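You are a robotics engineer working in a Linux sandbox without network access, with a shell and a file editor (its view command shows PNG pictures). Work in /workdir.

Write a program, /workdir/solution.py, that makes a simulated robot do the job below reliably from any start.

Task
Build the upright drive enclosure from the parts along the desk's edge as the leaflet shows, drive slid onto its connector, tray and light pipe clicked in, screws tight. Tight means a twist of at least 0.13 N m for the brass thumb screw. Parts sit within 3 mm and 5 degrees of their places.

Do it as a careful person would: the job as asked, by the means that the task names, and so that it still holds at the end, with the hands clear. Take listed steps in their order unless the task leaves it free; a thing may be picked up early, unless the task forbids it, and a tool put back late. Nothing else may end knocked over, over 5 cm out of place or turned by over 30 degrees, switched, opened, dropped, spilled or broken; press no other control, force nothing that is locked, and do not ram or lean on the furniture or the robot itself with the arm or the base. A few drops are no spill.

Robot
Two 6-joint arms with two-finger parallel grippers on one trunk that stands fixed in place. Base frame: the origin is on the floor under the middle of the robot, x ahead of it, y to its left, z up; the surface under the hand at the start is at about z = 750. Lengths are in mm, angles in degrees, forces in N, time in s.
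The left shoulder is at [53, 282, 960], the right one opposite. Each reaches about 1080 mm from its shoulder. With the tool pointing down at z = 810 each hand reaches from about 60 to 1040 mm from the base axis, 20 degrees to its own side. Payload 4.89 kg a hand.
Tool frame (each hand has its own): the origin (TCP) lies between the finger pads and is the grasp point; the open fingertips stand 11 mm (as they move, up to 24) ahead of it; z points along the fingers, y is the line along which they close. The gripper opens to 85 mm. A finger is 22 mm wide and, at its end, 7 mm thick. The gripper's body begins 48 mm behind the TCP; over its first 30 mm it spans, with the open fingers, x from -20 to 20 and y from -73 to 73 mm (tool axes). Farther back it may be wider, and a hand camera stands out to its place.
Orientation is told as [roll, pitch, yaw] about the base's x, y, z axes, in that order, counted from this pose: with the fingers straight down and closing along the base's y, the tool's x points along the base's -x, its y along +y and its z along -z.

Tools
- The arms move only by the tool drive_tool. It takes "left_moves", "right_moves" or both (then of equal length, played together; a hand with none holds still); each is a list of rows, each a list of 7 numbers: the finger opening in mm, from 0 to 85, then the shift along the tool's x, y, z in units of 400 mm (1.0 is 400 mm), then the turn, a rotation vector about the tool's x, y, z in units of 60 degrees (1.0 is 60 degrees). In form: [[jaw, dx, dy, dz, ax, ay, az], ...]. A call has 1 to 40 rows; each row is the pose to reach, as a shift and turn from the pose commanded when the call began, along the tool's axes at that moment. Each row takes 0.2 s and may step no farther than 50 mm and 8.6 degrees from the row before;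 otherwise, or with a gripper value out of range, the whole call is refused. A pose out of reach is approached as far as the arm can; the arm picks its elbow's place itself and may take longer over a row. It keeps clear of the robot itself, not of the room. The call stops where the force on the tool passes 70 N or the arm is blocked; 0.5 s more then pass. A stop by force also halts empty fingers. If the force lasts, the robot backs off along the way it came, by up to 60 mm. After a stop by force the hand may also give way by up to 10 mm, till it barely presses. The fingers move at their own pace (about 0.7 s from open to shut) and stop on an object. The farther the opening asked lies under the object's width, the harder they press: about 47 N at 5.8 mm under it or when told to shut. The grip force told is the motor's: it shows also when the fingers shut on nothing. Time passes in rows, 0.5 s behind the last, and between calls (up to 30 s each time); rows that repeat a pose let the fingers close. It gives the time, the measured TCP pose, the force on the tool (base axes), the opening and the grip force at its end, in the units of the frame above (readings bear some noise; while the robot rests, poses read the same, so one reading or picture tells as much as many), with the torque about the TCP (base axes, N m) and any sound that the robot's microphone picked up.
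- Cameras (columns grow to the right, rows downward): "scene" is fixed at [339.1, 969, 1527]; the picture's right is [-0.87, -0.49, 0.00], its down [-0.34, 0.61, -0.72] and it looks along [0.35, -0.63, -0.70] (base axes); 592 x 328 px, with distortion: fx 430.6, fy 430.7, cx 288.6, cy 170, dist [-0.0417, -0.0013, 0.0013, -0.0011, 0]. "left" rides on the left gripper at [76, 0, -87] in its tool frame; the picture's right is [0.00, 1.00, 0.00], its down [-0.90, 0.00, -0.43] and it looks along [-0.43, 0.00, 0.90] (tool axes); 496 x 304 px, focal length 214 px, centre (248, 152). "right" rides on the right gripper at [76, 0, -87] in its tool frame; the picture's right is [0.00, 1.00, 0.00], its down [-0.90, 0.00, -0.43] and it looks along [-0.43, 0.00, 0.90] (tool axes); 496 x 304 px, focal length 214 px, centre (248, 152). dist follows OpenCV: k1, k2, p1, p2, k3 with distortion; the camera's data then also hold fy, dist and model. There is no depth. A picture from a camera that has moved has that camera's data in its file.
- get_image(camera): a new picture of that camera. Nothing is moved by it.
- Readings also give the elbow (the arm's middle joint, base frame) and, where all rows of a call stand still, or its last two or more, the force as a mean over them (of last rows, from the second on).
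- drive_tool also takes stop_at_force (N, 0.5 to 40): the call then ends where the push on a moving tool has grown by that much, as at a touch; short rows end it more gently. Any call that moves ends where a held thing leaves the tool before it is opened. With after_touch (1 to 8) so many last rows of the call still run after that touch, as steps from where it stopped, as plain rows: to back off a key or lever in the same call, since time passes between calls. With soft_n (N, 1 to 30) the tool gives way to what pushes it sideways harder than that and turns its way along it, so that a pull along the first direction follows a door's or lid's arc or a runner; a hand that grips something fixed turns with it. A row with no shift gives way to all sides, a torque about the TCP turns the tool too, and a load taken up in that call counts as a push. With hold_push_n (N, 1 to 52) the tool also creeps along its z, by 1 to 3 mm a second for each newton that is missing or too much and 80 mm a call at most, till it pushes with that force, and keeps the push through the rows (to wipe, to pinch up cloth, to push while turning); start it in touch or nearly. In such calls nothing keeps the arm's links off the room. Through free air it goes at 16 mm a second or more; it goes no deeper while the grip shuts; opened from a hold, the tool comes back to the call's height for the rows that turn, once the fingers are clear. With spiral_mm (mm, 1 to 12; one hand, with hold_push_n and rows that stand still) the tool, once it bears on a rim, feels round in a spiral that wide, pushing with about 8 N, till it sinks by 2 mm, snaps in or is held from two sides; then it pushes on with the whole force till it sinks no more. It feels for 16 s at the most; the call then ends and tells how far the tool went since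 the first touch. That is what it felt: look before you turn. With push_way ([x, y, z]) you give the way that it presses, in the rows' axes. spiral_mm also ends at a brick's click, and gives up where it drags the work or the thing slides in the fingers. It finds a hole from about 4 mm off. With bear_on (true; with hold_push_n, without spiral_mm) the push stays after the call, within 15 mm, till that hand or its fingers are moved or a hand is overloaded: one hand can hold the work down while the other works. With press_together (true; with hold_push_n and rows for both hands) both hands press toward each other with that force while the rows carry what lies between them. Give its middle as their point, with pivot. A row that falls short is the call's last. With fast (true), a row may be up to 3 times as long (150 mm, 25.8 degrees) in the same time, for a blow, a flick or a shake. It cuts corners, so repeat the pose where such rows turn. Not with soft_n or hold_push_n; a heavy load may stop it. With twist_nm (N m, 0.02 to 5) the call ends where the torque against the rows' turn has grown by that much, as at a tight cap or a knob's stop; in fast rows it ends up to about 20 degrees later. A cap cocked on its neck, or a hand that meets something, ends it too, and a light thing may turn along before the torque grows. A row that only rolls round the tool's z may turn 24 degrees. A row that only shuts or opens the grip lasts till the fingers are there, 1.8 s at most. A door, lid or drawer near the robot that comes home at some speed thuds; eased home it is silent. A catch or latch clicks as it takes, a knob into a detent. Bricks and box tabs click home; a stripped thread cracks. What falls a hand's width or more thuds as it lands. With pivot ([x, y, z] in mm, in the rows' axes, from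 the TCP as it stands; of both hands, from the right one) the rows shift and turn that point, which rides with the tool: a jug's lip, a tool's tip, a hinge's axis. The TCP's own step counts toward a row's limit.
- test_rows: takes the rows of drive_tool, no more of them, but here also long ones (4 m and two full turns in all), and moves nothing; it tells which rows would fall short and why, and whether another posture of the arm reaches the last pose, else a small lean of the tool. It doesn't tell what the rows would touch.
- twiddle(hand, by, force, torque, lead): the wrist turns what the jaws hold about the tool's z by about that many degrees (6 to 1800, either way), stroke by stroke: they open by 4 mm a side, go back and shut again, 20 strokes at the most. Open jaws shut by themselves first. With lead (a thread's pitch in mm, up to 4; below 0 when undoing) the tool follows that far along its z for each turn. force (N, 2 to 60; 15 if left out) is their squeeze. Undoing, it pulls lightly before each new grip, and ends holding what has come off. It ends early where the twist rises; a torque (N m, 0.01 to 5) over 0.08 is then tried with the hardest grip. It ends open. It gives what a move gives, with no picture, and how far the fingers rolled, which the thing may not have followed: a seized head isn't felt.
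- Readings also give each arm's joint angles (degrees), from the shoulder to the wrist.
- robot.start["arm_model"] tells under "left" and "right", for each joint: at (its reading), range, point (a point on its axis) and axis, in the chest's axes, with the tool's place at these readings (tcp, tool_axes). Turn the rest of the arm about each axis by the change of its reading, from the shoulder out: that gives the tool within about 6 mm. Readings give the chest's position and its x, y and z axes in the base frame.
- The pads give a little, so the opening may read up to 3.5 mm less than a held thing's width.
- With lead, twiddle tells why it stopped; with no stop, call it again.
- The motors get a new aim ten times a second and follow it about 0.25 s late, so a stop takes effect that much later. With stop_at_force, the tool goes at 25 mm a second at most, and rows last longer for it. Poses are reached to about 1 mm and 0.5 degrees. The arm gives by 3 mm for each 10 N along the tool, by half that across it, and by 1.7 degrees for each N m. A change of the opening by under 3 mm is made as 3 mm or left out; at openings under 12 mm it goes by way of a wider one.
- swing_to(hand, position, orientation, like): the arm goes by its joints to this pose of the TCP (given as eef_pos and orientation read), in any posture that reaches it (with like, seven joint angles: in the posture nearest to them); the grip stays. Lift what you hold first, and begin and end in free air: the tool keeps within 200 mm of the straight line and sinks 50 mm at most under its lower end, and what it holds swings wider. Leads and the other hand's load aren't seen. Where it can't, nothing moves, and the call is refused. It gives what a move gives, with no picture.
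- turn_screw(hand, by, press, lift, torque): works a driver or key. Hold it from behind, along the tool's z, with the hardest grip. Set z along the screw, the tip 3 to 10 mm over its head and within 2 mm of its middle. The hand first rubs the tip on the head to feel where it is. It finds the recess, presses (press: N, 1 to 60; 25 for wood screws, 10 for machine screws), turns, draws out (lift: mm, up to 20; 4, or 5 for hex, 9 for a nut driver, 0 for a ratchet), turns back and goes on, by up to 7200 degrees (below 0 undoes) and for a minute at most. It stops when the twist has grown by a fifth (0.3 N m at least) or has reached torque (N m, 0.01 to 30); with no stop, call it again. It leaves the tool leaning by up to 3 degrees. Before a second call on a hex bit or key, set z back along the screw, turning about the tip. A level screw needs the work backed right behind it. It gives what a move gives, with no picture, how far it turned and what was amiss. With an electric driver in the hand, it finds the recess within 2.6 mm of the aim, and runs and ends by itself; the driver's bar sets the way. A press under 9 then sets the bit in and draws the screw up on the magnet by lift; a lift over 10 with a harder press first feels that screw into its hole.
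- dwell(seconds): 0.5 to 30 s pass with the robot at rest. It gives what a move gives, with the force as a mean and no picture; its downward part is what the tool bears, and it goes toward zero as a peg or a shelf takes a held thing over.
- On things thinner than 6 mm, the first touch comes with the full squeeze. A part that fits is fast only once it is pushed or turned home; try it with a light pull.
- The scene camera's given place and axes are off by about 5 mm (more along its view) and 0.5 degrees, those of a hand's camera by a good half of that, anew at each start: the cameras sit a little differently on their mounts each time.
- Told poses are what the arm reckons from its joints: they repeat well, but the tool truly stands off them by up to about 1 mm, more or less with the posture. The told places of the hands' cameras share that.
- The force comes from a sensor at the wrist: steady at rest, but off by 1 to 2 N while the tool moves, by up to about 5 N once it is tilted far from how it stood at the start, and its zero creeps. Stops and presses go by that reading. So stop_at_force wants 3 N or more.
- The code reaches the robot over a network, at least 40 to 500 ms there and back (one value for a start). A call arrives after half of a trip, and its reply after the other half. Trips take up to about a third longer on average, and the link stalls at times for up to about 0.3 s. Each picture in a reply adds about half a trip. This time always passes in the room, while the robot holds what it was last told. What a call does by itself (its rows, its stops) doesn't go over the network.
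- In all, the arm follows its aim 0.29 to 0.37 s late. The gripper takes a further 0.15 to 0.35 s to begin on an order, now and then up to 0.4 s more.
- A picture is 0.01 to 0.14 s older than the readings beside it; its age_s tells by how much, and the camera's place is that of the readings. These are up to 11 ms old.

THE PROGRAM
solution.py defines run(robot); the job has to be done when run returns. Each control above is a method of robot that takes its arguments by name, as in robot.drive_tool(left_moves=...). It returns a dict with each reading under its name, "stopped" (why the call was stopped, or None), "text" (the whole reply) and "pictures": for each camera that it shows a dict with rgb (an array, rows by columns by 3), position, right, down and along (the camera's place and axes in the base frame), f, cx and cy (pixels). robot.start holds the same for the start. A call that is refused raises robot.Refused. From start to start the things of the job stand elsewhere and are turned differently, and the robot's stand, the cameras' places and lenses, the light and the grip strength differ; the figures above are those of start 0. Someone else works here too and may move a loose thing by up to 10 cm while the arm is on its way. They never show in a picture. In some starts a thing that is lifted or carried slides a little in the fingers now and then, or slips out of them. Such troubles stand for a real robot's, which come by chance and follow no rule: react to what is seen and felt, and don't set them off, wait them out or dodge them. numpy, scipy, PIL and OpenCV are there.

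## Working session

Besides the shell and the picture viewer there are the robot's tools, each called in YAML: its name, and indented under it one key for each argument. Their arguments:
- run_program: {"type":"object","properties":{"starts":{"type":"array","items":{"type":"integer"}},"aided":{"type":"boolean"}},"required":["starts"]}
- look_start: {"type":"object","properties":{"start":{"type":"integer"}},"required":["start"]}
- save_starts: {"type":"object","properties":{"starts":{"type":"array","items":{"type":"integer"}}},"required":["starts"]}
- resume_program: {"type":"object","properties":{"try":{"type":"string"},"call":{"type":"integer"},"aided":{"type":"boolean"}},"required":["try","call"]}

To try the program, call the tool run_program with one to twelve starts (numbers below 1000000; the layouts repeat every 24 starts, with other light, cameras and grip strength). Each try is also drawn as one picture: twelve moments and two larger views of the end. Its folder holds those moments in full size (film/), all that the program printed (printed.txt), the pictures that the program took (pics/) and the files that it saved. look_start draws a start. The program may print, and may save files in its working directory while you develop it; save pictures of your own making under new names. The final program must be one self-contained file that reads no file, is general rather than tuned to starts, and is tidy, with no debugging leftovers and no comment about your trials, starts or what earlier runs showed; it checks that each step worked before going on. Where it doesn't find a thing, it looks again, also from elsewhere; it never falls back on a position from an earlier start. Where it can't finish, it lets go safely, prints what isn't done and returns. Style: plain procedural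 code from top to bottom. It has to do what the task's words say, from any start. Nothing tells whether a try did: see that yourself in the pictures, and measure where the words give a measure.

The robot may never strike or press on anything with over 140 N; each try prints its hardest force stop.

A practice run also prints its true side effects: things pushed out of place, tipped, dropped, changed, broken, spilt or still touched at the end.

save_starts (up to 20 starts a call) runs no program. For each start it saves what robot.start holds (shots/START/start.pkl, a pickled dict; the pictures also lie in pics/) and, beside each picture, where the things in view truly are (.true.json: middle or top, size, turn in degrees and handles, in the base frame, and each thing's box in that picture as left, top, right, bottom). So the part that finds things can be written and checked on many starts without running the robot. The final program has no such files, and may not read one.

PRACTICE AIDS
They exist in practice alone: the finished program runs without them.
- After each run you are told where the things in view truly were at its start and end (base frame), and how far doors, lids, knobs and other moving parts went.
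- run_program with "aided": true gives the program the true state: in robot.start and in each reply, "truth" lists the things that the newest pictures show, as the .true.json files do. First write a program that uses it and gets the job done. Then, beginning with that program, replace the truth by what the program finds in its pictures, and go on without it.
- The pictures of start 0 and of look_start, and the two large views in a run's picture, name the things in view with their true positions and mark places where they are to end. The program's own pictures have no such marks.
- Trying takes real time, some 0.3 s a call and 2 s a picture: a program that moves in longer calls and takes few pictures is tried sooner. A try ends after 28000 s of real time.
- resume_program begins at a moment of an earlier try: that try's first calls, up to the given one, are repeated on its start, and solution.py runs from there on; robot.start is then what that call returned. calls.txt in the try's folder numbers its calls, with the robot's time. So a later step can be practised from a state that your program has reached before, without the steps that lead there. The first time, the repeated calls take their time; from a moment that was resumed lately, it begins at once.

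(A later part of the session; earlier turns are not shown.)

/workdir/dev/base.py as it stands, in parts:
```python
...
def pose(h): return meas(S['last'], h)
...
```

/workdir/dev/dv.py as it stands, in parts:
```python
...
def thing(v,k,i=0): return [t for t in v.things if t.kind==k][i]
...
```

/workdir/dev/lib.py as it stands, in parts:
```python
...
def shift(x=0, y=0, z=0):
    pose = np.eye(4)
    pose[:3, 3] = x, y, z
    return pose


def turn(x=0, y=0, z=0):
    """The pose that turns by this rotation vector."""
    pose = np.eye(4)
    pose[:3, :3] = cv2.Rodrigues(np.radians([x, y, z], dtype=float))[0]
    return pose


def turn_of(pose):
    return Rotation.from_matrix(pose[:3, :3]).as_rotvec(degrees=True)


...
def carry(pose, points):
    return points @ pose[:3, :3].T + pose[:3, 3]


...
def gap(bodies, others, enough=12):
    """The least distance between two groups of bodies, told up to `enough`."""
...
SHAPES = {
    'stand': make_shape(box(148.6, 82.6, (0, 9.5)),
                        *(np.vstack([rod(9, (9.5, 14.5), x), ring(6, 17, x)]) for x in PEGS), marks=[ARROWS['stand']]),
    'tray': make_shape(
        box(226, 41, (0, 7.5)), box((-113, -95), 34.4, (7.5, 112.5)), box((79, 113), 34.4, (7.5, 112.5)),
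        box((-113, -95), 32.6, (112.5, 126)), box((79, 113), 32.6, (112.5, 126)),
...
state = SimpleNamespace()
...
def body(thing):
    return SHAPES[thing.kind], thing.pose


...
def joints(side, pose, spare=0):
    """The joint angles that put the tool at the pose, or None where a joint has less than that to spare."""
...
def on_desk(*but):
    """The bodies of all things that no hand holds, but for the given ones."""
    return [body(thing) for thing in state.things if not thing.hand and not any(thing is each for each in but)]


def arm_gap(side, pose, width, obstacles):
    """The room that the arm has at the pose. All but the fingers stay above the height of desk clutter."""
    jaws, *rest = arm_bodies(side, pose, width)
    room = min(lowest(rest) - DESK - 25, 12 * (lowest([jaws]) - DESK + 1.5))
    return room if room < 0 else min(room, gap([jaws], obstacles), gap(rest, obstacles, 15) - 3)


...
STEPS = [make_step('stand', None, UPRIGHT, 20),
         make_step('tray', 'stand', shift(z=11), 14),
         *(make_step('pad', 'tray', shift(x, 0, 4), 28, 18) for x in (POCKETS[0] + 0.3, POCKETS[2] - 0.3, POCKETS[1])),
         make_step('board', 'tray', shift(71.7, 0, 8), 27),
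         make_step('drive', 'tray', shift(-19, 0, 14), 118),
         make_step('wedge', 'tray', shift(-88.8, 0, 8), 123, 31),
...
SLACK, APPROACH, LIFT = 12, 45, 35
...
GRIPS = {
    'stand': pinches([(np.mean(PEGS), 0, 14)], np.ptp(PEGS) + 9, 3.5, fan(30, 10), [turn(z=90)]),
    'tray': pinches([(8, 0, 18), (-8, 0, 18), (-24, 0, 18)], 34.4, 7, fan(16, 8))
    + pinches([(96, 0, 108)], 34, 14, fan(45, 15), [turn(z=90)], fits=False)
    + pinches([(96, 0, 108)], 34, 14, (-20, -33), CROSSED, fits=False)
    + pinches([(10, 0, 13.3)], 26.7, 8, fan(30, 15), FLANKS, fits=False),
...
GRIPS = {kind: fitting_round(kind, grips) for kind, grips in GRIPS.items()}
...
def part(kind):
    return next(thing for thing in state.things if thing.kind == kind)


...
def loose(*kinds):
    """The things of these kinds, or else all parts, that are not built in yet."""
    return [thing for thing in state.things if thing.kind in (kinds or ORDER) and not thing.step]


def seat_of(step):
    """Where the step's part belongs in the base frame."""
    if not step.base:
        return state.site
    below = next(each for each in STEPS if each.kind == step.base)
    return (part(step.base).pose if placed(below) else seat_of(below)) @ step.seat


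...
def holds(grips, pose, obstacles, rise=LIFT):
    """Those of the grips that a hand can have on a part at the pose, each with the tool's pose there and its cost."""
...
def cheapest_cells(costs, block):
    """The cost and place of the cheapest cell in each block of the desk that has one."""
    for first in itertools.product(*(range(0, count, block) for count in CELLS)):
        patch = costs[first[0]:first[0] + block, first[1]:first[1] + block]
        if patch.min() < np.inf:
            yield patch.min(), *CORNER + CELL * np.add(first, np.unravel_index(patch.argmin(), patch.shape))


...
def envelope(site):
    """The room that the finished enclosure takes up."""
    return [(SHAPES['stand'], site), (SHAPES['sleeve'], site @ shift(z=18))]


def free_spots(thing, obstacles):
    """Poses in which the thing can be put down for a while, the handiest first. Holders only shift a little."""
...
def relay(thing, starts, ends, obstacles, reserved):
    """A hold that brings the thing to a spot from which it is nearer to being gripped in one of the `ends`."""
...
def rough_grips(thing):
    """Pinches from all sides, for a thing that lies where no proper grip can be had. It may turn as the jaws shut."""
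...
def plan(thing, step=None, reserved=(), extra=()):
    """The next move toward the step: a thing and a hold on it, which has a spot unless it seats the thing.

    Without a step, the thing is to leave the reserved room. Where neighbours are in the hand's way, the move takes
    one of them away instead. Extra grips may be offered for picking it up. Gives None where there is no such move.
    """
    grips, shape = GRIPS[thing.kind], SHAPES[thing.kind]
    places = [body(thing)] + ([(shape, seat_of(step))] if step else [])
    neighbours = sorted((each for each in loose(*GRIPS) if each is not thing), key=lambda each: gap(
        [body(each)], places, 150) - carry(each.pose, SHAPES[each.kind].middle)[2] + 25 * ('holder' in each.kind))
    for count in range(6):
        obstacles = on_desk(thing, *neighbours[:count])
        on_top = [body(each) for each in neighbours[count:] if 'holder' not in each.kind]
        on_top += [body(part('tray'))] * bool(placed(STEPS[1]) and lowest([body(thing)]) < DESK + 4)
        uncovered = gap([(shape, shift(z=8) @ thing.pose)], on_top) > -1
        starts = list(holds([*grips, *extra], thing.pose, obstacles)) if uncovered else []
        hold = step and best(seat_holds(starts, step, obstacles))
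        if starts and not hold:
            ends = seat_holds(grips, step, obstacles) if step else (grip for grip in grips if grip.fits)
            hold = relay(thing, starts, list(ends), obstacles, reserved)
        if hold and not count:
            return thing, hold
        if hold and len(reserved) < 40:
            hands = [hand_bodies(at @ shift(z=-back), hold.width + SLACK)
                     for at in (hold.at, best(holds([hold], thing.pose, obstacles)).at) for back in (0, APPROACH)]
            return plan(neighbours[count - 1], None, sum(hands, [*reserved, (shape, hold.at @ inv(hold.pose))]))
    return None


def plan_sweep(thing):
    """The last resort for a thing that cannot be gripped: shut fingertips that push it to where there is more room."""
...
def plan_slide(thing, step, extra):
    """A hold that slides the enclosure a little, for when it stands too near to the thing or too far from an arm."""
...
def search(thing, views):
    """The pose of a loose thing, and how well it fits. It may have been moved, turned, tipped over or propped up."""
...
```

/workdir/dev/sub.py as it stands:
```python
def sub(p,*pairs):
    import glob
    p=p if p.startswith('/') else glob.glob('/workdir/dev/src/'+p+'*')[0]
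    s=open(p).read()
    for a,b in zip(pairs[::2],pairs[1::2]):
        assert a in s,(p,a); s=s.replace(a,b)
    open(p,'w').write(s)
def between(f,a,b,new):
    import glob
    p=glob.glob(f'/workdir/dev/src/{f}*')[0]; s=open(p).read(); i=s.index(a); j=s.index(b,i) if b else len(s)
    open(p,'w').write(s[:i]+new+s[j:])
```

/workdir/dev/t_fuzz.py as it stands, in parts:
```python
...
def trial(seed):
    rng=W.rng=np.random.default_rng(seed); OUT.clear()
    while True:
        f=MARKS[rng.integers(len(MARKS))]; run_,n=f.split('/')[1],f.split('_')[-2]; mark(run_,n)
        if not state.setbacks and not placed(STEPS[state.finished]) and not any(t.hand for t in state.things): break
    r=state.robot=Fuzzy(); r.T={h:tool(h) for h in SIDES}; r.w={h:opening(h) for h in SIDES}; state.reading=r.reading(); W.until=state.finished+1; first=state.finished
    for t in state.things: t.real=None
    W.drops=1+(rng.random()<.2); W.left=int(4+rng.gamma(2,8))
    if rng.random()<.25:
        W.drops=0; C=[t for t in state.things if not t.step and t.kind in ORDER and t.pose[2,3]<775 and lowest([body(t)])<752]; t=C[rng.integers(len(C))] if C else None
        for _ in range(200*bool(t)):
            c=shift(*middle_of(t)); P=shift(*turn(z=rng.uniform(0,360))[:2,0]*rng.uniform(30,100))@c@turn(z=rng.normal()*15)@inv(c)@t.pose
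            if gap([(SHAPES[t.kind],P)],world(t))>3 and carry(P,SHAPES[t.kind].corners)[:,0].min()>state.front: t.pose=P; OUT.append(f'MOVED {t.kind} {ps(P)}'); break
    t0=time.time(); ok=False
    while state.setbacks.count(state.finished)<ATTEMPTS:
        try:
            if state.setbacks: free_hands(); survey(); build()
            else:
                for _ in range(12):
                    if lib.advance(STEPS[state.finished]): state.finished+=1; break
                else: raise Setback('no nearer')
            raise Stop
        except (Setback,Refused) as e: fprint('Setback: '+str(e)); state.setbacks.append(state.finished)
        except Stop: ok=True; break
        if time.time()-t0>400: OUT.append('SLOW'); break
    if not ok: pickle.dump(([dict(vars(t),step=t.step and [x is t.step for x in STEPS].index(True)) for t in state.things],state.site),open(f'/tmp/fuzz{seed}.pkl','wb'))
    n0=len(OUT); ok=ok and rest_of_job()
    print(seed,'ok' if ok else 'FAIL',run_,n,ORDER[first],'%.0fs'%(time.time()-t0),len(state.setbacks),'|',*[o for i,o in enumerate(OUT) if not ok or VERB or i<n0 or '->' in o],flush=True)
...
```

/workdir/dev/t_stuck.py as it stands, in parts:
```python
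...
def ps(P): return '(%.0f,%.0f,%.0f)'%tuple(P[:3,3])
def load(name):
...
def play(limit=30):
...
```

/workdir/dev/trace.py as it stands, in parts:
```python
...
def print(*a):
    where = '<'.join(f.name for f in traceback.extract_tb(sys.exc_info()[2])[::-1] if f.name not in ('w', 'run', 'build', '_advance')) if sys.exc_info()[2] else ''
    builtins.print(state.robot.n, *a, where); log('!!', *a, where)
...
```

View /workdir/v/a.png

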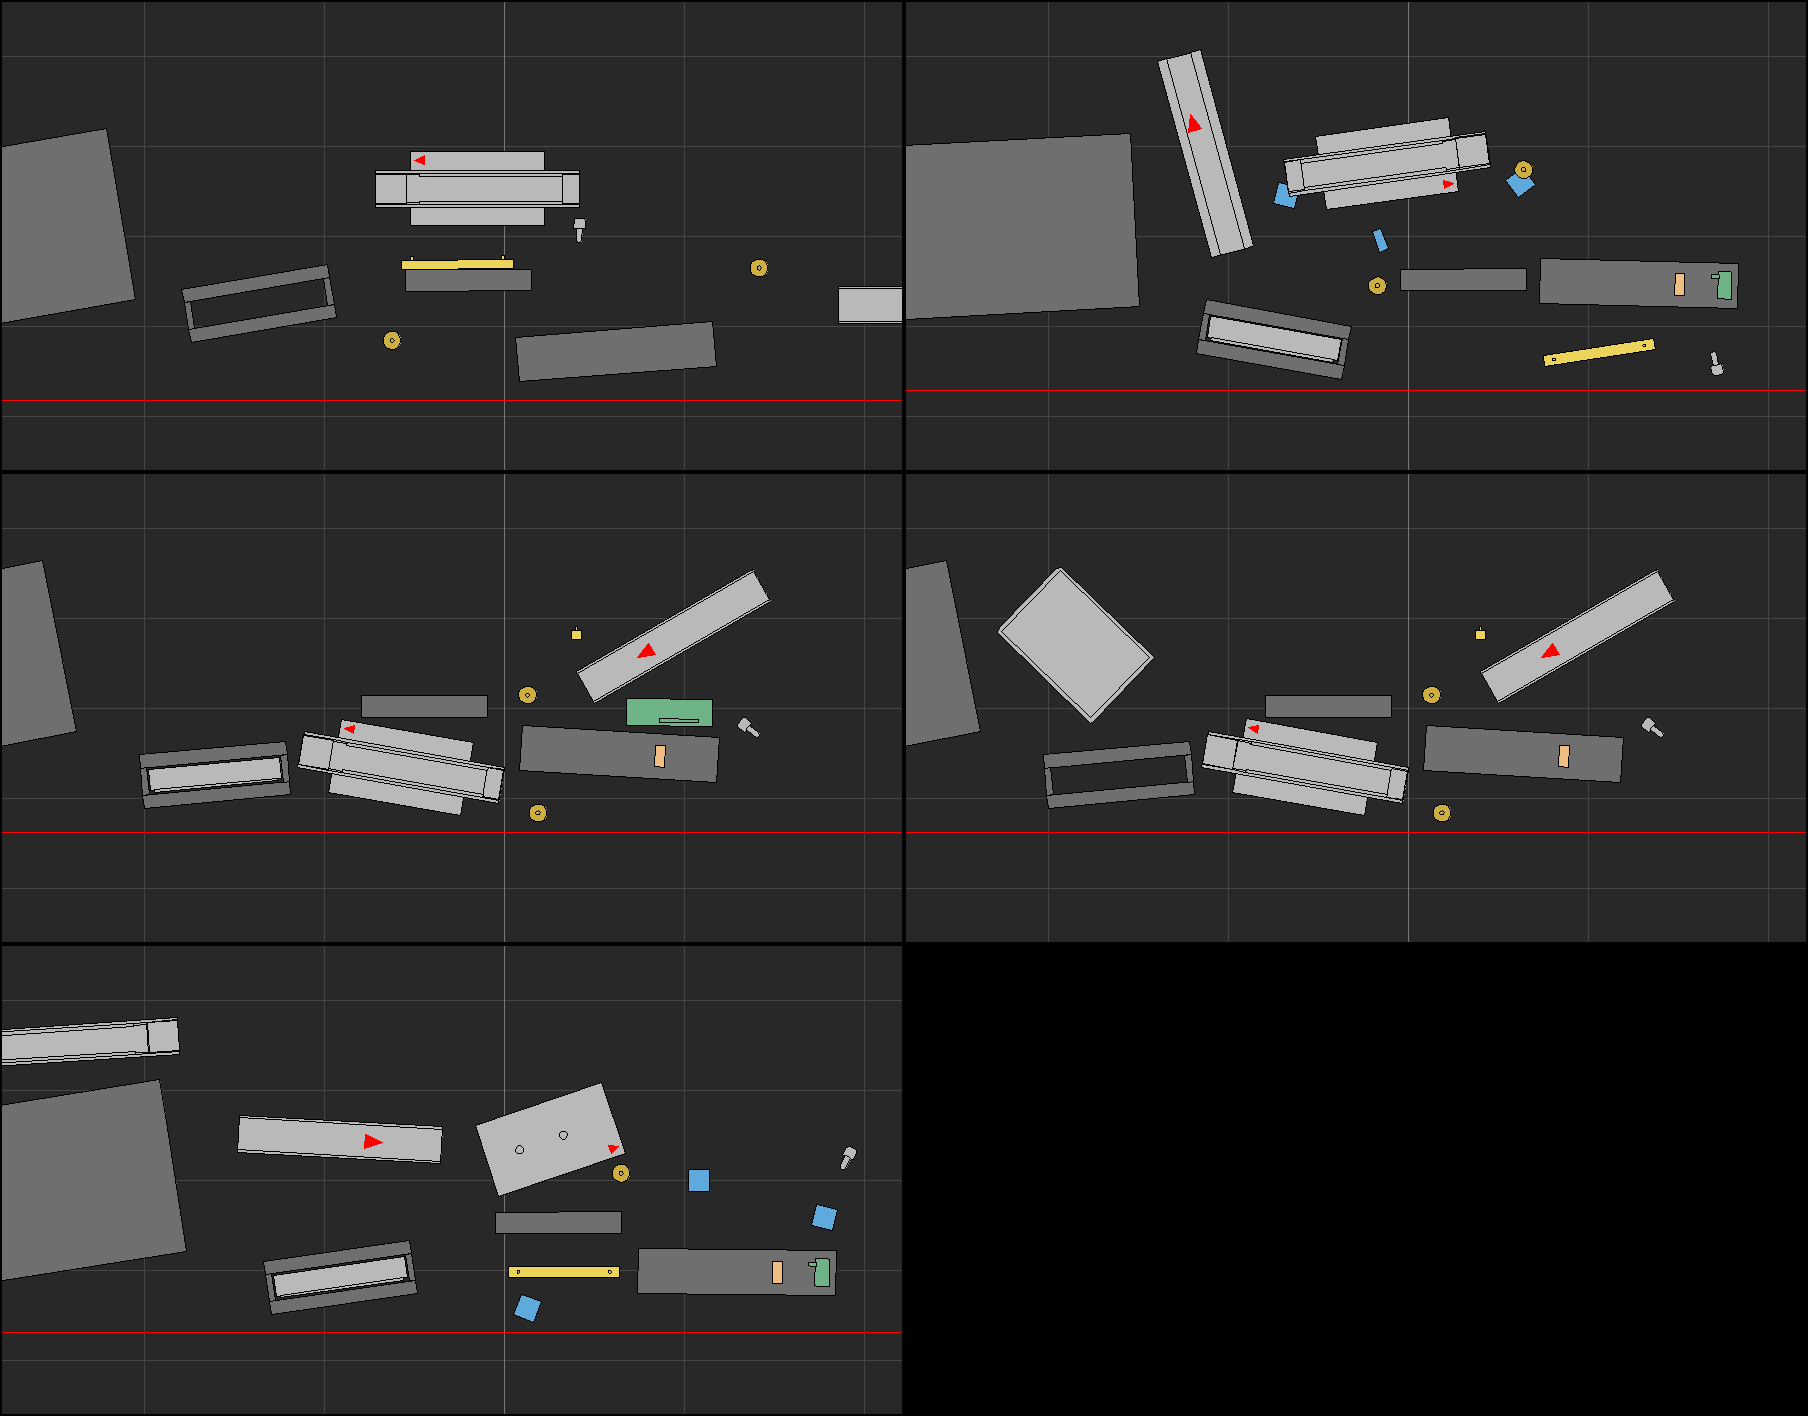

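```bash
cd /workdir && cat > dev/b_tmp.py <<'E'
from t_stuck import *
rng=np.random.default_rng(0)
for dz,dx,dy in (0,0,0),(-1,0,0),(-1,-1,0),(0,-1,-1),(-.5,0,-2),(-.5,-.5,1):
    load('127'); r=part('rail'); r.pose=shift(dx,dy,dz)@r.pose; st=STEPS[8]; t0=time.time()
    a=plan(r,st); rough=rough_grips(r); b=plan(r,st,extra=rough); c=plan_slide(r,st,rough)
    try: d=plan_sweep(r)
    except Setback: d=None
    f=lambda p:p and (p[0].kind,round(p[1].cost),round(p[1].width),ps(p[1].at),p[1].spot is not None and ps(p[1].spot))
    print(dz,dx,dy,f(a),f(b),f(c),f(d),'%.0fs'%(time.time()-t0),flush=True)
load('127'); r=part('rail'); h=part('rail holder')
print('gap',gap([body(r)],[body(h)]))
print('holder holds',len(list(holds(GRIPS['rail holder'],h.pose,on_desk(h)))),'without rail',len(list(holds(GRIPS['rail holder'],h.pose,on_desk(h,r)))))
print('rail holds without holder',[(g.side,round(g.cost)) for g in holds(GRIPS['rail'],r.pose,on_desk(h,r))])
print('holder spots',len(free_spots(h,on_desk(h))))
E
dev/py dev/b_tmp.py
```

```text
0 0 0 None ('rail', 53, 34, '(778,-155,778)', '(818,-173,756)') ('drive', 8, 26, '(871,22,872)', '(871,20,775)') None 41s
-1 0 0 None ('rail', 54, 34, '(778,-155,778)', '(818,-173,756)') ('drive', 8, 26, '(871,22,872)', '(871,20,775)') None 42s
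-1 -1 0 None None None None 427s
Still running in the background as job /tmp/bash_jobs.1000/da1da41882a0 (pid 7531).
```

```bash
kill -- -$(cat /tmp/bash_jobs.1000/da1da41882a0/pid); cd /workdir && cat > dev/b_tmp.py <<'E'
from t_stuck import *
load('127'); r=part('rail'); h=part('rail holder'); r.pose=shift(-1,0,-1)@r.pose
print('gap',gap([body(r)],[body(h)]))
print('holder holds',len(list(holds(GRIPS['rail holder'],h.pose,on_desk(h)))),'without rail',len(list(holds(GRIPS['rail holder'],h.pose,on_desk(h,r)))))
print('rail holds without holder',[(g.side,round(g.cost)) for g in holds(GRIPS['rail'],r.pose,on_desk(h,r))])
print('holder spots',len(free_spots(h,on_desk(h))))
print('uncovered',gap([(SHAPES['rail'],shift(z=8)@r.pose)],[body(part('tray'))]))
for g in GRIPS['rail holder']:
    if g.side=='right':
        for yaw in 0,180:
            at=h.pose@turn(z=yaw)@g.pose
            if joints(g.side,at,6) is not None: print(at[:3,3].round(),at[:3,2].round(1),[(t.kind,round(arm_gap(g.side,at,g.width+SLACK,[body(t)]),1)) for t in state.things if t is not h and arm_gap(g.side,at,g.width+SLACK,[body(t)])<.4])
E
timeout 300 dev/py dev/b_tmp.py
```

```text
gap -0.6043035133078902
holder holds 18 without rail 60
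rail holds without holder [('left', 4), ('right', 4), ('left', 4), ('right', 4), ('left', 3), ('right', 4), ('left', 4), ('right', 3), ('left', 9), ('right', 10)]
holder spots 1
uncovered 12
[751.  40. 776.] [-0.  0. -1.] [('rail', np.float64(-3.8))]
[751.  40. 776.] [ 0. -0. -1.] [('rail', np.float64(-3.8))]
[751.  40. 776.] [-0.  0. -1.] [('rail', np.float64(-3.8))]
[751.  40. 776.] [ 0. -0. -1.] [('rail', np.float64(-3.8))]
[751.  75. 776.] [-0.  0. -1.] [('rail', np.float64(-3.6))]
[751.   5. 776.] [ 0. -0. -1.] [('rail', np.float64(-4.0))]
[751.  75. 776.] [-0.  0. -1.] [('rail', np.float64(-3.6))]
[751.   5. 776.] [ 0. -0. -1.] [('rail', np.float64(-4.0))]
[751. 106. 776.] [-0.  0. -1.] [('rail', np.float64(-3.5))]
[752. -26. 776.] [ 0. -0. -1.] []
[751. 106. 776.] [-0.  0. -1.] [('rail', np.float64(-3.5))]
[752. -26. 776.] [ 0. -0. -1.] []
[751.  42. 778.] [ 0.  -0.3 -1. ] [('rail', np.float64(-3.8))]
[751.  37. 778.] [-0.   0.3 -1. ] [('rail', np.float64(-3.8))]
[751.  42. 778.] [ 0.  -0.3 -1. ] [('rail', np.float64(-3.8))]
[751.  37. 778.] [-0.   0.3 -1. ] [('rail', np.float64(-3.8))]
[751.  37. 778.] [-0.   0.3 -1. ] [('rail', np.float64(-3.8))]
[751.  42. 778.] [ 0.  -0.3 -1. ] [('rail', np.float64(-3.8))]
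[751.  37. 778.] [-0.   0.3 -1. ] [('rail', np.float64(-3.8))]
[751.  42. 778.] [ 0.  -0.3 -1. ] [('rail', np.float64(-3.8))]
[751.  77. 778.] [ 0.  -0.3 -1. ] [('rail', np.float64(-3.6))]
[751.   2. 778.] [-0.   0.3 -1. ] [('rail', np.float64(-4.0))]
[751.  77. 778.] [ 0.  -0.3 -1. ] [('rail', np.float64(-3.6))]
[751.   2. 778.] [-0.   0.3 -1. ] [('rail', np.float64(-4.0))]
[751.  72. 778.] [-0.   0.3 -1. ] [('rail', np.float64(-3.6))]
[751.   7. 778.] [ 0.  -0.3 -1. ] [('rail', np.float64(-4.0))]
[751.  72. 778.] [-0.   0.3 -1. ] [('rail', np.float64(-3.6))]
[751.   7. 778.] [ 0.  -0.3 -1. ] [('rail', np.float64(-4.0))]
[751. 108. 778.] [ 0.  -0.3 -1. ] [('rail', np.float64(-3.5))]
[752. -29. 778.] [-0.   0.3 -1. ] []
[751. 108. 778.] [ 0.  -0.3 -1. ] [('rail', np.float64(-3.5))]
[752. -29. 778.] [-0.   0.3 -1. ] []
[751. 103. 778.] [-0.   0.3 -1. ] [('rail', np.float64(-3.5))]
[752. -24. 778.] [ 0.  -0.3 -1. ] []
[751. 103. 778.] [-0.   0.3 -1. ] [('rail', np.float64(-3.5))]
[752. -24. 778.] [ 0.  -0.3 -1. ] []
[751.  44. 778.] [ 0.  -0.5 -0.9] [('rail', np.float64(-3.8))]
[751.  35. 778.] [-0.   0.5 -0.9] [('rail', np.float64(-3.8))]
[751.  44. 778.] [ 0.  -0.5 -0.9] [('rail', np.float64(-3.8))]
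[751.  35. 778.] [-0.   0.5 -0.9] [('rail', np.float64(-3.8))]
[751.  35. 778.] [-0.   0.5 -0.9] [('rail', np.float64(-3.8))]
[751.  44. 778.] [ 0.  -0.5 -0.9] [('rail', np.float64(-3.8))]
[751.  35. 778.] [-0.   0.5 -0.9] [('rail', np.float64(-3.8))]
[751.  44. 778.] [ 0.  -0.5 -0.9] [('rail', np.float64(-3.8))]
[752.  -0. 778.] [-0.   0.5 -0.9] [('rail', np.float64(-4.0))]
[752.  -0. 778.] [-0.   0.5 -0.9] [('rail', np.float64(-4.0))]
[751.  70. 778.] [-0.   0.5 -0.9] [('rail', np.float64(-3.6))]
[751.   9. 778.] [ 0.  -0.5 -0.9] [('rail', np.float64(-4.0))]
[751.  70. 778.] [-0.   0.5 -0.9] [('rail', np.float64(-3.6))]
[751.   9. 778.] [ 0.  -0.5 -0.9] [('rail', np.float64(-4.0))]
[752. -31. 778.] [-0.   0.5 -0.9] []
[752. -31. 778.] [-0.   0.5 -0.9] []
[751. 101. 778.] [-0.   0.5 -0.9] [('rail', np.float64(-3.4))]
[752. -22. 778.] [ 0.  -0.5 -0.9] []
[751. 101. 778.] [-0.   0.5 -0.9] [('rail', np.float64(-3.4))]
[752. -22. 778.] [ 0.  -0.5 -0.9] []
```

```bash
cd /workdir && cat > dev/b_tmp.py <<'E'
from t_stuck import *
load('127'); r=part('rail'); h=part('rail holder'); r.pose=shift(-1,0,-1)@r.pose
_r=lib.relay
def relay2(thing,starts,ends,obstacles,reserved):
    S=free_spots(thing,obstacles+envelope(state.site)); t0=time.time()
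    x=_r(thing,starts,ends,obstacles,reserved)
    print(thing.kind,'starts',len(starts),'ends',len(ends),'spots',len(S),[(ps(s.pose),round(gap([(SHAPES[thing.kind],s.pose)],reserved),1)) for s in S[:4]],len(reserved),'->',x and (x.side,ps(x.spot)),'%.1fs'%(time.time()-t0)); return x
lib.relay=relay2
print(lib.plan(r,STEPS[8]))
E
timeout 300 dev/py dev/b_tmp.py
```

```text
rail starts 10 ends 50 spots 432 [('(752,24,754)', 12), ('(755,20,756)', 12), ('(749,24,756)', 12), ('(744,-4,754)', 12)] 0 -> ('left', '(736,49,812)') 2.6s
rail holder starts 18 ends 60 spots 1 [('(728,20,750)', np.float64(-3.8))] 9 -> None 0.0s
rail holder starts 60 ends 60 spots 1 [('(752,28,750)', np.float64(-4.9))] 9 -> None 0.0s
rail holder starts 60 ends 60 spots 1 [('(748,68,750)', np.float64(-4.9))] 9 -> None 0.0s
rail holder starts 60 ends 60 spots 1 [('(748,68,750)', np.float64(-4.9))] 9 -> None 0.0s
rail holder starts 60 ends 60 spots 1 [('(720,36,750)', np.float64(-2.0))] 9 -> None 0.0s
rail holder starts 60 ends 60 spots 1 [('(720,36,750)', np.float64(-2.0))] 9 -> None 0.0s
None
```

```bash
cd /workdir && cat > /tmp/e.py <<'E'
from sub import sub
sub('60',
"""        spots += [SimpleNamespace(cost=cost, pose=shift(x, y) @ pose)
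                  for cost, x, y in sorted(cheapest_cells(costs, 25))[:12]]""",
"""        spots += [SimpleNamespace(cost=cost, pose=shift(x, y) @ pose)
                  for cost, x, y in sorted(cheapest_cells(costs, 4 if 'holder' in thing.kind else 25))[:12]]""",
"""            hold = relay(thing, starts, list(ends), obstacles, reserved)
""",
"""            staying = [body(each) for each in neighbours[:count] if 'holder' in each.kind]
            hold = relay(thing, starts, list(ends), obstacles + staying, reserved)
""")
E
dev/py /tmp/e.py
cat > dev/b_tmp.py <<'E'
from t_stuck import *
_r=lib.relay
def relay2(thing,starts,ends,obstacles,reserved):
    S=free_spots(thing,obstacles+envelope(state.site)); t0=time.time()
    x=_r(thing,starts,ends,obstacles,reserved)
    print('  ',thing.kind,'starts',len(starts),'ends',len(ends),'spots',len(S),len(reserved),'->',x and (x.side,ps(x.spot)),'%.1fs'%(time.time()-t0)); return x
lib.relay=relay2
for dz,dx,dy in (0,0,0),(-1,-1,0),(0,-1,-3),(0,0,-8):
    load('127'); r=part('rail'); r.pose=shift(dx,dy,dz)@r.pose
    p=lib.plan(r,STEPS[8]); print(dz,dx,dy,p and (p[0].kind,ps(p[1].spot)))
lib.relay=_r
load('127'); r=part('rail'); r.pose=shift(-1,0,-1)@r.pose; print(play())
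lib.relay=relay2
for n in '62','78':
    load(n); st=STEPS[state.finished]; print(n,st.kind)
    for t in loose(st.kind):
        print(ps(t.pose),turn_of(t.pose),'holds',len(list(holds(GRIPS[t.kind],t.pose,on_desk(t)))),len(list(holds(GRIPS[t.kind],t.pose,[]))))
        p=lib.plan(t,st); print(p and (p[0].kind,p[1].spot is not None and ps(p[1].spot)))
E
timeout 550 dev/py dev/b_tmp.py
```

```text
   rail starts 10 ends 50 spots 432 0 -> ('left', '(798,-187,812)') 2.5s
   rail holder starts 18 ends 60 spots 10 9 -> ('left', '(720,40,750)') 0.7s
0 0 0 ('rail holder', '(720,40,750)')
   rail starts 10 ends 50 spots 432 0 -> ('right', '(832,-189,812)') 2.6s
   rail holder starts 18 ends 60 spots 10 9 -> ('left', '(720,40,750)') 0.7s
-1 -1 0 ('rail holder', '(720,40,750)')
   rail starts 10 ends 50 spots 432 0 -> ('right', '(832,-189,812)') 2.6s
   rail holder starts 12 ends 60 spots 10 9 -> ('left', '(720,40,750)') 0.6s
0 -1 -3 ('rail holder', '(720,40,750)')
   rail starts 10 ends 50 spots 432 0 -> ('left', '(798,-187,812)') 2.6s
   rail holder starts 4 ends 60 spots 10 9 -> ('left', '(720,40,750)') 0.6s
0 0 -8 ('rail holder', '(720,40,750)')
(True, ['rail holder->(720,40,750)', 'rail->(832,-189,812)', 'rail', 'sleeve', 'screw', 'screw', 'pipe->(765,-102,756)', 'pipe'])
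62 pad
(797,27,762) [-84.4   58.08  84.4 ] holds 1 3
   pad starts 1 ends 6 spots 468 0 -> ('left', '(682,-4,756)') 1.6s
('pad', '(682,-4,756)')
(846,136,749) [ 0.   -0.01 75.44] holds 0 41
None
(860,-124,749) [ 0.   -0.01 37.21] holds 0 41
   pad starts 12 ends 6 spots 468 0 -> ('right', '(684,-4,750)') 1.8s
   screw starts 11 ends 4 spots 312 9 -> ('right', '(856,-220,761)') 3.6s
('screw', '(856,-220,761)')
78 board
(795,-231,756) [-68.59  69.73  68.59] holds 0 5
None
```

```bash
cd /workdir && for f in runs/0{35,36,39,40,45,46,47}_*/log.txt; do grep -h -B400 "slipped from\|has left the hand" $f >/dev/null 2>&1 && python3 - "$f" <<'E'
import sys,re
last=None
for l in open(sys.argv[1]):
    m=re.search(r'pick_up (\w+( holder)?)',l)
    if m: last=m.group(1)
    if 'Setback' in l and ('slipped' in l or 'left the hand' in l): print(last)
E
done | sort | uniq -c; grep -m3 -n "pick" runs/047_start96/log.txt | cut -c1-200; ls -d runs/0{35,36,39,40,45,46,47}_* | wc -l
```

```text
      1 None
     19 l
     29 r
25:34   . pick_up>inspect>travel r 24 [740.2, 34.2, 820.3] [6.8, 13.5, -118.8] F [-0.4, 0.6, -0.4] w 85.1
26:36   . pick_up>inspect>travel r 29 [740.0, 34.4, 821.2] [0.7, -15.2, 29.5] F [0.0, 0.3, 0.0] w 85.1
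28:38   . pick_up>grasp>travel r 2 [740.0, 34.5, 831.5] [0.7, -15.2, 29.4] F [-0.3, 0.9, -1.2] w 85.1
84
```

```bash
cd /workdir && grep -v "^[0-9]* *\. " runs/047_start103/log.txt | cut -c1-150 | sed -n 1,14p; for f in runs/0{35,36,39,40,45,46,47}_*/log.txt; do python3 - "$f" <<'E'
import sys,re
last=None
K='rail holder|parts holder|drive holder|stand|tray|pad|board|drive|wedge|rail|sleeve|screw|pipe'
for l in open(sys.argv[1]):
    if ' . ' in l: continue
    if 'Setback' in l:
        if 'slipped' in l or 'left the hand' in l: print(last)
        continue
    m=re.search(r'(?:pick_up|grasp|next_move|MOVE|plan)\W+.*?\b('+K+r')\b',l)
    if m: last=m.group(1)
E
done | sort | uniq -c
```

```text
33 STOCK 618 sleeve [832. 268. 750.] leaflet [788. 635. 750.] tray [ 894. -206.  750.] board [ 679. -215.  754.] rail [774.  54. 753.] wedge [ 675. -1
33 REHEARSE (666.0 106.0 750.0 yaw 90.0 up [0. 0.]) 145.12341398288515
33 REHEARSE (666.0 106.0 750.0 yaw -90.0 up [0. 0.]) 145.73024518108144
33 REHEARSE (852.0 28.0 750.0 yaw 90.0 up [0. 0.]) 141.01361717864089
33 SITE (852.0 28.0 750.0 yaw 90.0 up [0. 0.])
33 MOVE stand : rail (774.3 53.7 753.2 yaw 91.8 up [-0. -0.]) right z [ 0.  0. -1.] at [-0.  0. 32.] -> (748.0 -364.0 754.0 yaw 0.0 up [0. 0.])
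39  track rail 0.78 moved [  -0.1   -0.4    1.1    0.     0.  -179.8] (774.6 53.5 754.3 yaw -88.0 up [-0. -0.]) TRUE-mid [-0.6 -0.5 -0.3] yaw -88 tilt
42  confirm rail True [-0.  -0.3 -0.3 -0.  -0.  -0.1] 0.86 [-0.  -0.4 -0.7 -0.   0.  -0.1] 0.88 [-0.  -0.1 -0.1 -0.   0.  -0. ] 0.79
53 !! Setback: something has slipped from the right hand. drive<set_jaws<grasp<pick_up<advance<advance<<genexpr>
90 STOCK 618 sleeve [832. 268. 750.] leaflet [788. 635. 750.] tray [ 894. -206.  750.] board [ 679. -215.  754.] wedge [ 675. -168.  754.] parts holde
97  track rail 0.79 moved [-0.3 -0.4 -0.2 -0.   0.1  0. ] (781.8 53.7 755.2 yaw 92.1 up [ 0. 90.]) TRUE-mid [0.2 0.1 0.8] yaw -88 tilt 90
97 REHEARSE (678.0 108.0 750.0 yaw 100.0 up [0. 0.]) 164.99848673694132
97 REHEARSE (678.0 108.0 750.0 yaw -80.0 up [0. 0.]) 165.5497124912184
97 REHEARSE (666.0 106.0 750.0 yaw 90.0 up [0. 0.]) 165.04991583429438
      2 board
      2 drive
     10 pad
      3 pipe
      5 rail
     13 screw
      7 sleeve
      4 stand
      3 tray
```

```bash
cd /workdir && for f in runs/0{35,36,39,40,44,45,46,47}_*/log.txt; do python3 - "$f" <<'E'
import sys,re
last=None; L=[l for l in open(sys.argv[1]) if ' . ' not in l]; lm=''
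for i,l in enumerate(L):
    m=re.search(r'MOVE \w+ : (rail holder|\w+)',l)
    if m: last=m.group(1); lm=l
    if 'Setback' in l and last=='drive' and ('slipped' in l or 'left the hand' in l):
        print('DRIVE',sys.argv[1],l[:110].strip(),'|',[x[:170] for x in L[i+1:i+6] if 'track drive' in x][:1],L[-1][:60].strip())
    if m and last=='rail' and re.search(r'at \[ ?-?0\.  ?-?0\. 3[12]\.\]',l):
        nxt=[x for x in L[i+1:i+8] if 'MOVE' in x or 'Setback' in x][:1]
        print('SHALLOW',sys.argv[1],l[:60],'=>',nxt[0][:90].strip() if nxt else '')
E
done; for f in runs/0{35,36,39,40,44,45,46,47}_*/log.txt; do grep -H "MOVE.*: rail holder\|MOVE.*: parts holder\|MOVE.*: drive holder" $f | cut -c1-170; done
```

```text
SHALLOW runs/035_start7/log.txt 33 MOVE stand : rail (773.8 53.2 753.9 yaw 91.8 up [-0. -0.] => 53 MOVE stand : stand (847.1 60.5 749.7 yaw 88.4 up [ 0.3 -0.3]) left z [ 0.  0. -1.] at [
DRIVE runs/039_start2/log.txt 572 !! Setback: something has slipped from the left hand. drive<move<pick_up<advance<advance<<genexpr> | ['615  track drive 0.60 moved [ 1.  -1.   3.5 -0.1 -0.   0.2] (724.9 304.3 753.7 yaw -84.7 up [-0.1 -0. ]) TRUE-mid [ 0.1 -0.2  0.5] yaw 5 tilt 90\n'] 824 END cpu 613
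SHALLOW runs/040_start31/log.txt 33 MOVE stand : rail (773.5 51.6 753.8 yaw 91.8 up [-0. -0.] => 58 MOVE stand : stand (846.9 58.8 749.8 yaw 88.3 up [ 0.1 -0.5]) left z [ 0.  0. -1.] at [
DRIVE runs/044_start51/log.txt 606 !! Setback: something has slipped from the left hand. drive<move<feel<sink<fit_in<advance<advance<<genexpr | [] 1166 END cpu 452
DRIVE runs/044_start70/log.txt 421 !! Setback: something has slipped from the right hand. drive<travel<fit_in<advance<advance<<genexpr> | ['463  track drive 0.41 moved [ 0.  0.  0.  0. -0.  0.] (743.1 56.6 750.1 yaw -146.6 up [0.1 0. ]) TRUE-mid [  8.8 113.3  -4.9] yaw -136 tilt 82\n'] 566 END cpu 455
SHALLOW runs/045_start79/log.txt 33 MOVE stand : rail (774.1 53.1 753.2 yaw 91.7 up [-0. -0.] => 53 MOVE stand : stand (847.5 60.4 749.0 yaw 88.4 up [ 0.4 -0.7]) left z [ 0.  0. -1.] at [
DRIVE runs/045_start81/log.txt 431 !! Setback: something has slipped from the left hand. drive<move<pick_up<advance<advance<<genexpr> | ['474  track drive 0.59 moved [-0.2 -1.   3.5 -0.   0.  -0. ] (670.5 232.6 753.7 yaw -100.6 up [-0.1  0.6]) TRUE-mid [-0.9  0.4  0.5] yaw -11 tilt 90\n'] 859 END cpu 356
SHALLOW runs/047_start103/log.txt 33 MOVE stand : rail (774.3 53.7 753.2 yaw 91.8 up [-0. -0.] => 53 !! Setback: something has slipped from the right hand. drive<set_jaws<grasp<pick_up<adv
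runs/035_start9/log.txt:734 MOVE pipe : parts holder (660.8 -185.9 750.0 yaw 89.9 up [0. 0.]) right z [ 0.  0. -1.] at [30.   0.  24.1] -> (632.0 -196.0 750.0 yaw 89.9 up
runs/036_start14/log.txt:611 MOVE pipe : parts holder (712.6 -233.8 750.0 yaw 90.1 up [0. 0.]) right z [ 0.  0. -1.] at [30.   0.  24.1] -> (688.0 -252.0 750.0 yaw 90.1 u
runs/040_start33/log.txt:637 MOVE pipe : parts holder (661.5 -185.4 750.0 yaw 89.9 up [0. 0.]) right z [ 0.  0. -1.] at [30.   0.  24.1] -> (636.0 -200.0 750.0 yaw 89.9 u
runs/044_start57/log.txt:918 MOVE pipe : parts holder (661.9 -184.7 750.0 yaw 89.9 up [0. 0.]) right z [ 0.  0. -1.] at [30.   0.  24.1] -> (632.0 -196.0 750.0 yaw 89.9 u
runs/044_start68/log.txt:540 MOVE board : parts holder (705.2 -219.1 750.0 yaw 89.0 up [0. 0.]) right z [ 0.  0. -1.] at [30.   0.  24.1] -> (680.0 -236.0 750.0 yaw 89.0 
runs/045_start81/log.txt:779 MOVE pipe : parts holder (661.9 -185.6 750.0 yaw 90.0 up [0. 0.]) right z [ 0.  0. -1.] at [30.   0.  24.1] -> (636.0 -200.0 750.0 yaw 90.0 u
runs/047_start105/log.txt:695 MOVE pipe : parts holder (661.9 -185.6 750.0 yaw 89.9 up [0. 0.]) right z [ 0.  0. -1.] at [30.   0.  24.1] -> (632.0 -196.0 750.0 yaw 89.9 
```

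```bash
cd /workdir && cat > dev/b_tmp.py <<'E'
from t_stuck import *
load('78'); b=part('board'); st=STEPS[state.finished]; print(st.kind,b.pose.round(2))
for g in holds(GRIPS['board'],b.pose,[]):
    print(g.side,g.fits,g.at[:3,3].round(),g.at[:3,2].round(1),[(t.kind,round(min(arm_gap(g.side,at,g.width+SLACK,[body(t)]) for at in(g.at,g.at@shift(z=-45))),1)) for t in state.things if t is not b and min(arm_gap(g.side,at,g.width+SLACK,[body(t)]) for at in(g.at,g.at@shift(z=-45)))<.4])
_p=lib.plan
def p2(t,step=None,reserved=(),extra=()):
    print('plan',t.kind,len(reserved),len(extra)); t0=time.time(); r=_p(t,step,reserved,extra); print(' ->',r and r[0].kind,'%.0fs'%(time.time()-t0),flush=True); return r
lib.plan=p2
shape=SHAPES['board']; places=[body(b),(shape,seat_of(st))]
print([e.kind for e in sorted((each for each in loose(*GRIPS) if each is not b), key=lambda each: gap([body(each)], places, 150) - carry(each.pose, SHAPES[each.kind].middle)[2] + 25 * ('holder' in each.kind))])
lib.plan(b,st); lib.plan(b,st,extra=rough_grips(b))
E
timeout 550 dev/py dev/b_tmp.py
```

```text
board [[   0.     -1.      0.02  794.76]
 [   0.      0.02    1.   -231.28]
 [  -1.     -0.      0.    756.5 ]
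 [   0.      0.      0.      1.  ]]
right True [ 796. -147.  776.] [ 0.  0. -1.] [('sleeve', np.float64(-19.3)), ('wedge', np.float64(-0.5)), ('parts holder', np.float64(-7.3))]
right True [ 796. -147.  776.] [ 0.  0. -1.] [('sleeve', np.float64(-19.3)), ('wedge', np.float64(-0.5)), ('parts holder', np.float64(-7.3))]
left True [ 796. -138.  777.] [-0.  -0.7 -0.7] [('sleeve', np.float64(-14.4)), ('tray', np.float64(-33.0)), ('parts holder', np.float64(-7.8))]
right True [ 796. -138.  777.] [-0.  -0.7 -0.7] [('sleeve', np.float64(-14.4)), ('parts holder', np.float64(-7.8))]
right True [ 796. -156.  777.] [ 0.   0.7 -0.7] [('sleeve', np.float64(-1.0)), ('wedge', np.float64(-16.6)), ('parts holder', np.float64(-7.8))]
['sleeve', 'wedge', 'drive', 'rail', 'pipe', 'parts holder', 'rail holder', 'drive holder', 'screw', 'screw']
plan board 0 0
 -> None 0s
plan board 0 1064
 -> None 4s
```

```bash
cd /workdir && cat > /tmp/e.py <<'E'
from sub import sub
sub('60',"    for count in range(6):\n        obstacles = on_desk(thing, *neighbours[:count])","    for count in range(min(8, len(neighbours)) + 1):\n        obstacles = on_desk(thing, *neighbours[:count])")
sub('/workdir/dev/t_fuzz.py',"state.site),open(f'/tmp/fuzz{seed}.pkl','wb'))","state.site,state.front),open(f'/tmp/fuzz{seed}.pkl','wb'))")
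E
dev/py /tmp/e.py; timeout 500 dev/py dev/t_stuck.py 78 62
```

```text
78 False the board offers no hold
62 False the pad offers no hold
```

```bash
cd /workdir && cat > dev/b_tmp.py <<'E'
from t_stuck import *
_p=lib.plan; D=[0]
def p2(t,step=None,reserved=(),extra=()):
    print(' '*D[0],'plan',t.kind,ps(t.pose),len(reserved),len(extra)); t0=time.time(); D[0]+=2; r=_p(t,step,reserved,extra); D[0]-=2; print(' '*D[0],'->',r and r[0].kind,'%.0fs'%(time.time()-t0),flush=True); return r
lib.plan=p2
_r=lib.relay
def relay2(thing,starts,ends,obstacles,reserved):
    S=free_spots(thing,obstacles+envelope(state.site)); t0=time.time()
    x=_r(thing,starts,ends,obstacles,reserved)
    print(' '*D[0],'relay',thing.kind,'starts',len(starts),'ends',len(ends),'spots',len(S),[round(gap([(SHAPES[thing.kind],s.pose)],reserved)) for s in S[:12]],'->',x and (x.side,ps(x.spot)),'%.1fs'%(time.time()-t0)); return x
lib.relay=relay2
load('78'); lib.plan(part('board'),STEPS[state.finished])
load('62'); print(state.finished,[(t.kind,ps(t.pose)) for t in state.things if t.kind in('pad','tray')])
t=loose('pad')[1]; print('uncovered',gap([(SHAPES['pad'],shift(z=8)@t.pose)],[body(part('tray'))])); lib.plan(t,STEPS[state.finished])
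E
timeout 550 dev/py dev/b_tmp.py; grep "^62 " /tmp/fuzz2.txt | cut -c1-700
```

```text
 plan board (795,-231,756) 0 0
   relay board starts 4 ends 24 spots 576 [12, 12, 12, 12, 12, 12, 12, 12, 12, 12, 12, 12] -> ('right', '(880,-128,750)') 0.3s
   plan parts holder (750,-128,750) 9 0
     relay parts holder starts 10 ends 40 spots 6 [3, 3, -2, 5, -3, -2] -> None 0.0s
     relay parts holder starts 32 ends 40 spots 8 [1, -2, 3, -3, -10, 5, -2, -10] -> None 0.0s
     relay parts holder starts 32 ends 40 spots 12 [-10, 1, -2, 3, -10, -10, -3, -10, -10, 5, -2, -10] -> None 0.0s
     relay parts holder starts 32 ends 40 spots 12 [-10, -10, -10, -10, -10, -2, -10, 0, 0, -10, -10, 5] -> None 0.0s
     relay parts holder starts 32 ends 40 spots 12 [-10, -3, 0, -10, -10, -10, 5, -2, -10, 7, -10, -10] -> None 0.0s
     relay parts holder starts 32 ends 40 spots 12 [-10, -3, 0, -10, -10, -10, 5, -2, -10, 7, -10, -10] -> None 0.0s
     relay parts holder starts 32 ends 40 spots 12 [-10, -3, 0, -10, -10, -10, 5, -2, -10, 7, -10, -10] -> None 0.0s
   -> None 1s
 -> None 2s
2 [('tray', '(881,24,761)'), ('pad', '(797,27,762)'), ('pad', '(846,136,749)'), ('pad', '(860,-124,749)')]
uncovered -4.638831619412593
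 plan pad (846,136,749) 0 0
 -> None 0s
62 FAIL 045_start82 185 pad 240s 7 | pad:l11 DROP pad (798,26,111 lying) !!something has slipped from the left hand<drive<travel<fit_in !!the pad offers no hold<plan_sweep<any_plan<next_move !!the pad offers no hold<plan_sweep<any_plan<next_move !!the pad offers no hold<plan_sweep<any_plan<next_move !!the pad offers no hold<plan_sweep<any_plan<next_move !!the pad offers no hold<plan_sweep<any_plan<next_move !!the pad offers no hold<plan_sweep<any_plan<next_move
```

```bash
cd /workdir && cat > /tmp/e.py <<'E'
from sub import sub
sub('60',"""    spots = [spot for spot in free_spots(thing, obstacles) if gap([(SHAPES[thing.kind], spot.pose)], reserved) > 10]
""","""    shape, margin = SHAPES[thing.kind], 2.5 if 'holder' in thing.kind else 10
    spots = [spot for spot in free_spots(thing, obstacles) if gap([(shape, spot.pose)], reserved) > margin]
""")
E
dev/py /tmp/e.py; timeout 300 dev/py dev/t_stuck.py 78 127
(dev/py dev/t_fuzz.py 200 250 > /tmp/fuzz3a.txt 2>&1 &) ; sleep 3; (dev/py dev/t_fuzz.py 250 300 > /tmp/fuzz3b.txt 2>&1 &); sleep 200; cat /tmp/fuzz3?.txt | cut -c1-260
```

```text
78 True sleeve->(860,-468,750) wedge->(868,292,750) parts holder->(732,-140,750) board->(872,-192,750) board drive wedge rail sleeve screw screw->(892,200,761) screw pipe
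127 True rail holder->(728,36,750) rail->(798,-187,812) rail sleeve screw screw pipe->(773,-130,756) pipe
200 ok 045_start72 71 stand 87s 1 | stand:r7 tray:r44->(824,-592,180) sleeve:l39->(904,0,-90) screw:r34->(892,-0,90 lying) screw:l37->(836,136,0) pipe:l38->(888,-2,-90 lying)
201 ok 045_start75 207 pad 35s 1 | pad:r12 DROP pad (837,-116,56 lying) !!something has slipped from the right hand<drive<travel<fit_in pad:r92->(900,-200,-90 lying) pad:r13 sleeve:l39->(852,-188,90) rail:r50->(807,-424,180 lying) screw:r34->(860,-168,0) pipe:
202 ok 045_start76 697 pipe 34s 1 | pipe:r14 DROP pipe (743,-64,-80 lying) !!something has slipped from the right hand<drive<travel<fit_in pipe:r43->(641,-2,-60 lying) pipe:r13
203 ok 045_start80 556 screw 4s 0 | screw:r9
204 ok 045_start77 417 wedge 7s 0 | MOVED screw (667,-509,-6) wedge:r7
205 ok 045_start83 87 tray 13s 0 | tray:r8 sleeve:l37->(904,-4,90) screw:r36->(896,100,0)
206 ok 046_start87 488 wedge 8s 0 | MOVED rail (691,342,74) wedge:r6 pipe:l36->(875,102,120 lying)
207 ok 045_start74 349 drive 11s 1 | drive:l5 DROP drive (782,253,-82) !!something has slipped from the left hand<drive<travel<fit_in drive:l5 pipe:r34->(859,-106,-120 lying)
250 ok 046_start88 141 pad 44s 2 | sleeve:l44->(880,-188,120) DROP sleeve (877,316,-91) !!something has slipped from the left hand<drive<move<pick_up sleeve:l44->(880,-188,120) DROP sleeve (878,310,-93) !!something has slipped from the left hand<drive<travel<p
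251 ok 046_start93 285 pad 10s 1 | pad:r8 DROP pad (935,-205,-34) !!something has slipped from the right hand<drive<move<pick_up pad:r8
252 FAIL 045_start76 426 drive 20s 7 | drive:l7 DROP drive (570,95,-86 lying) !!something has slipped from the left hand<drive<travel<fit_in !!the drive offers no hold<plan_sweep<any_plan<next_move !!the drive offers no hold<plan_sweep<any_plan<next_move !!the
253 ok 046_start89 337 board 25s 1 | board:r7 DROP board (866,-423,-96 lying) !!something has slipped from the right hand<drive<travel<fit_in wedge:r29->(900,-84,0) board:r45->(844,-240,0 lying) board:r35->(874,-349,60) board:r7
/workdir/dev/t_fuzz.py:48: UserWarning: Gimbal lock detected. Setting third angle to zero since it is not possible to uniquely determine all angles.
  return Fake.drive_tool(s,left_moves,right_moves,**o)
254 ok 045_start79 33 stand 87s 1 | rail:r44->(759,-420,180 lying) pipe:r26->(684,50,90 lying) stand:l6 pad:r33->(800,-196,60) sleeve:l39->(828,-256,120)
255 ok 045_start76 544 rail 11s 1 | rail:l13 DROP rail (686,3,107) !!something has slipped from the left hand<drive<travel<fit_in rail:r9
```

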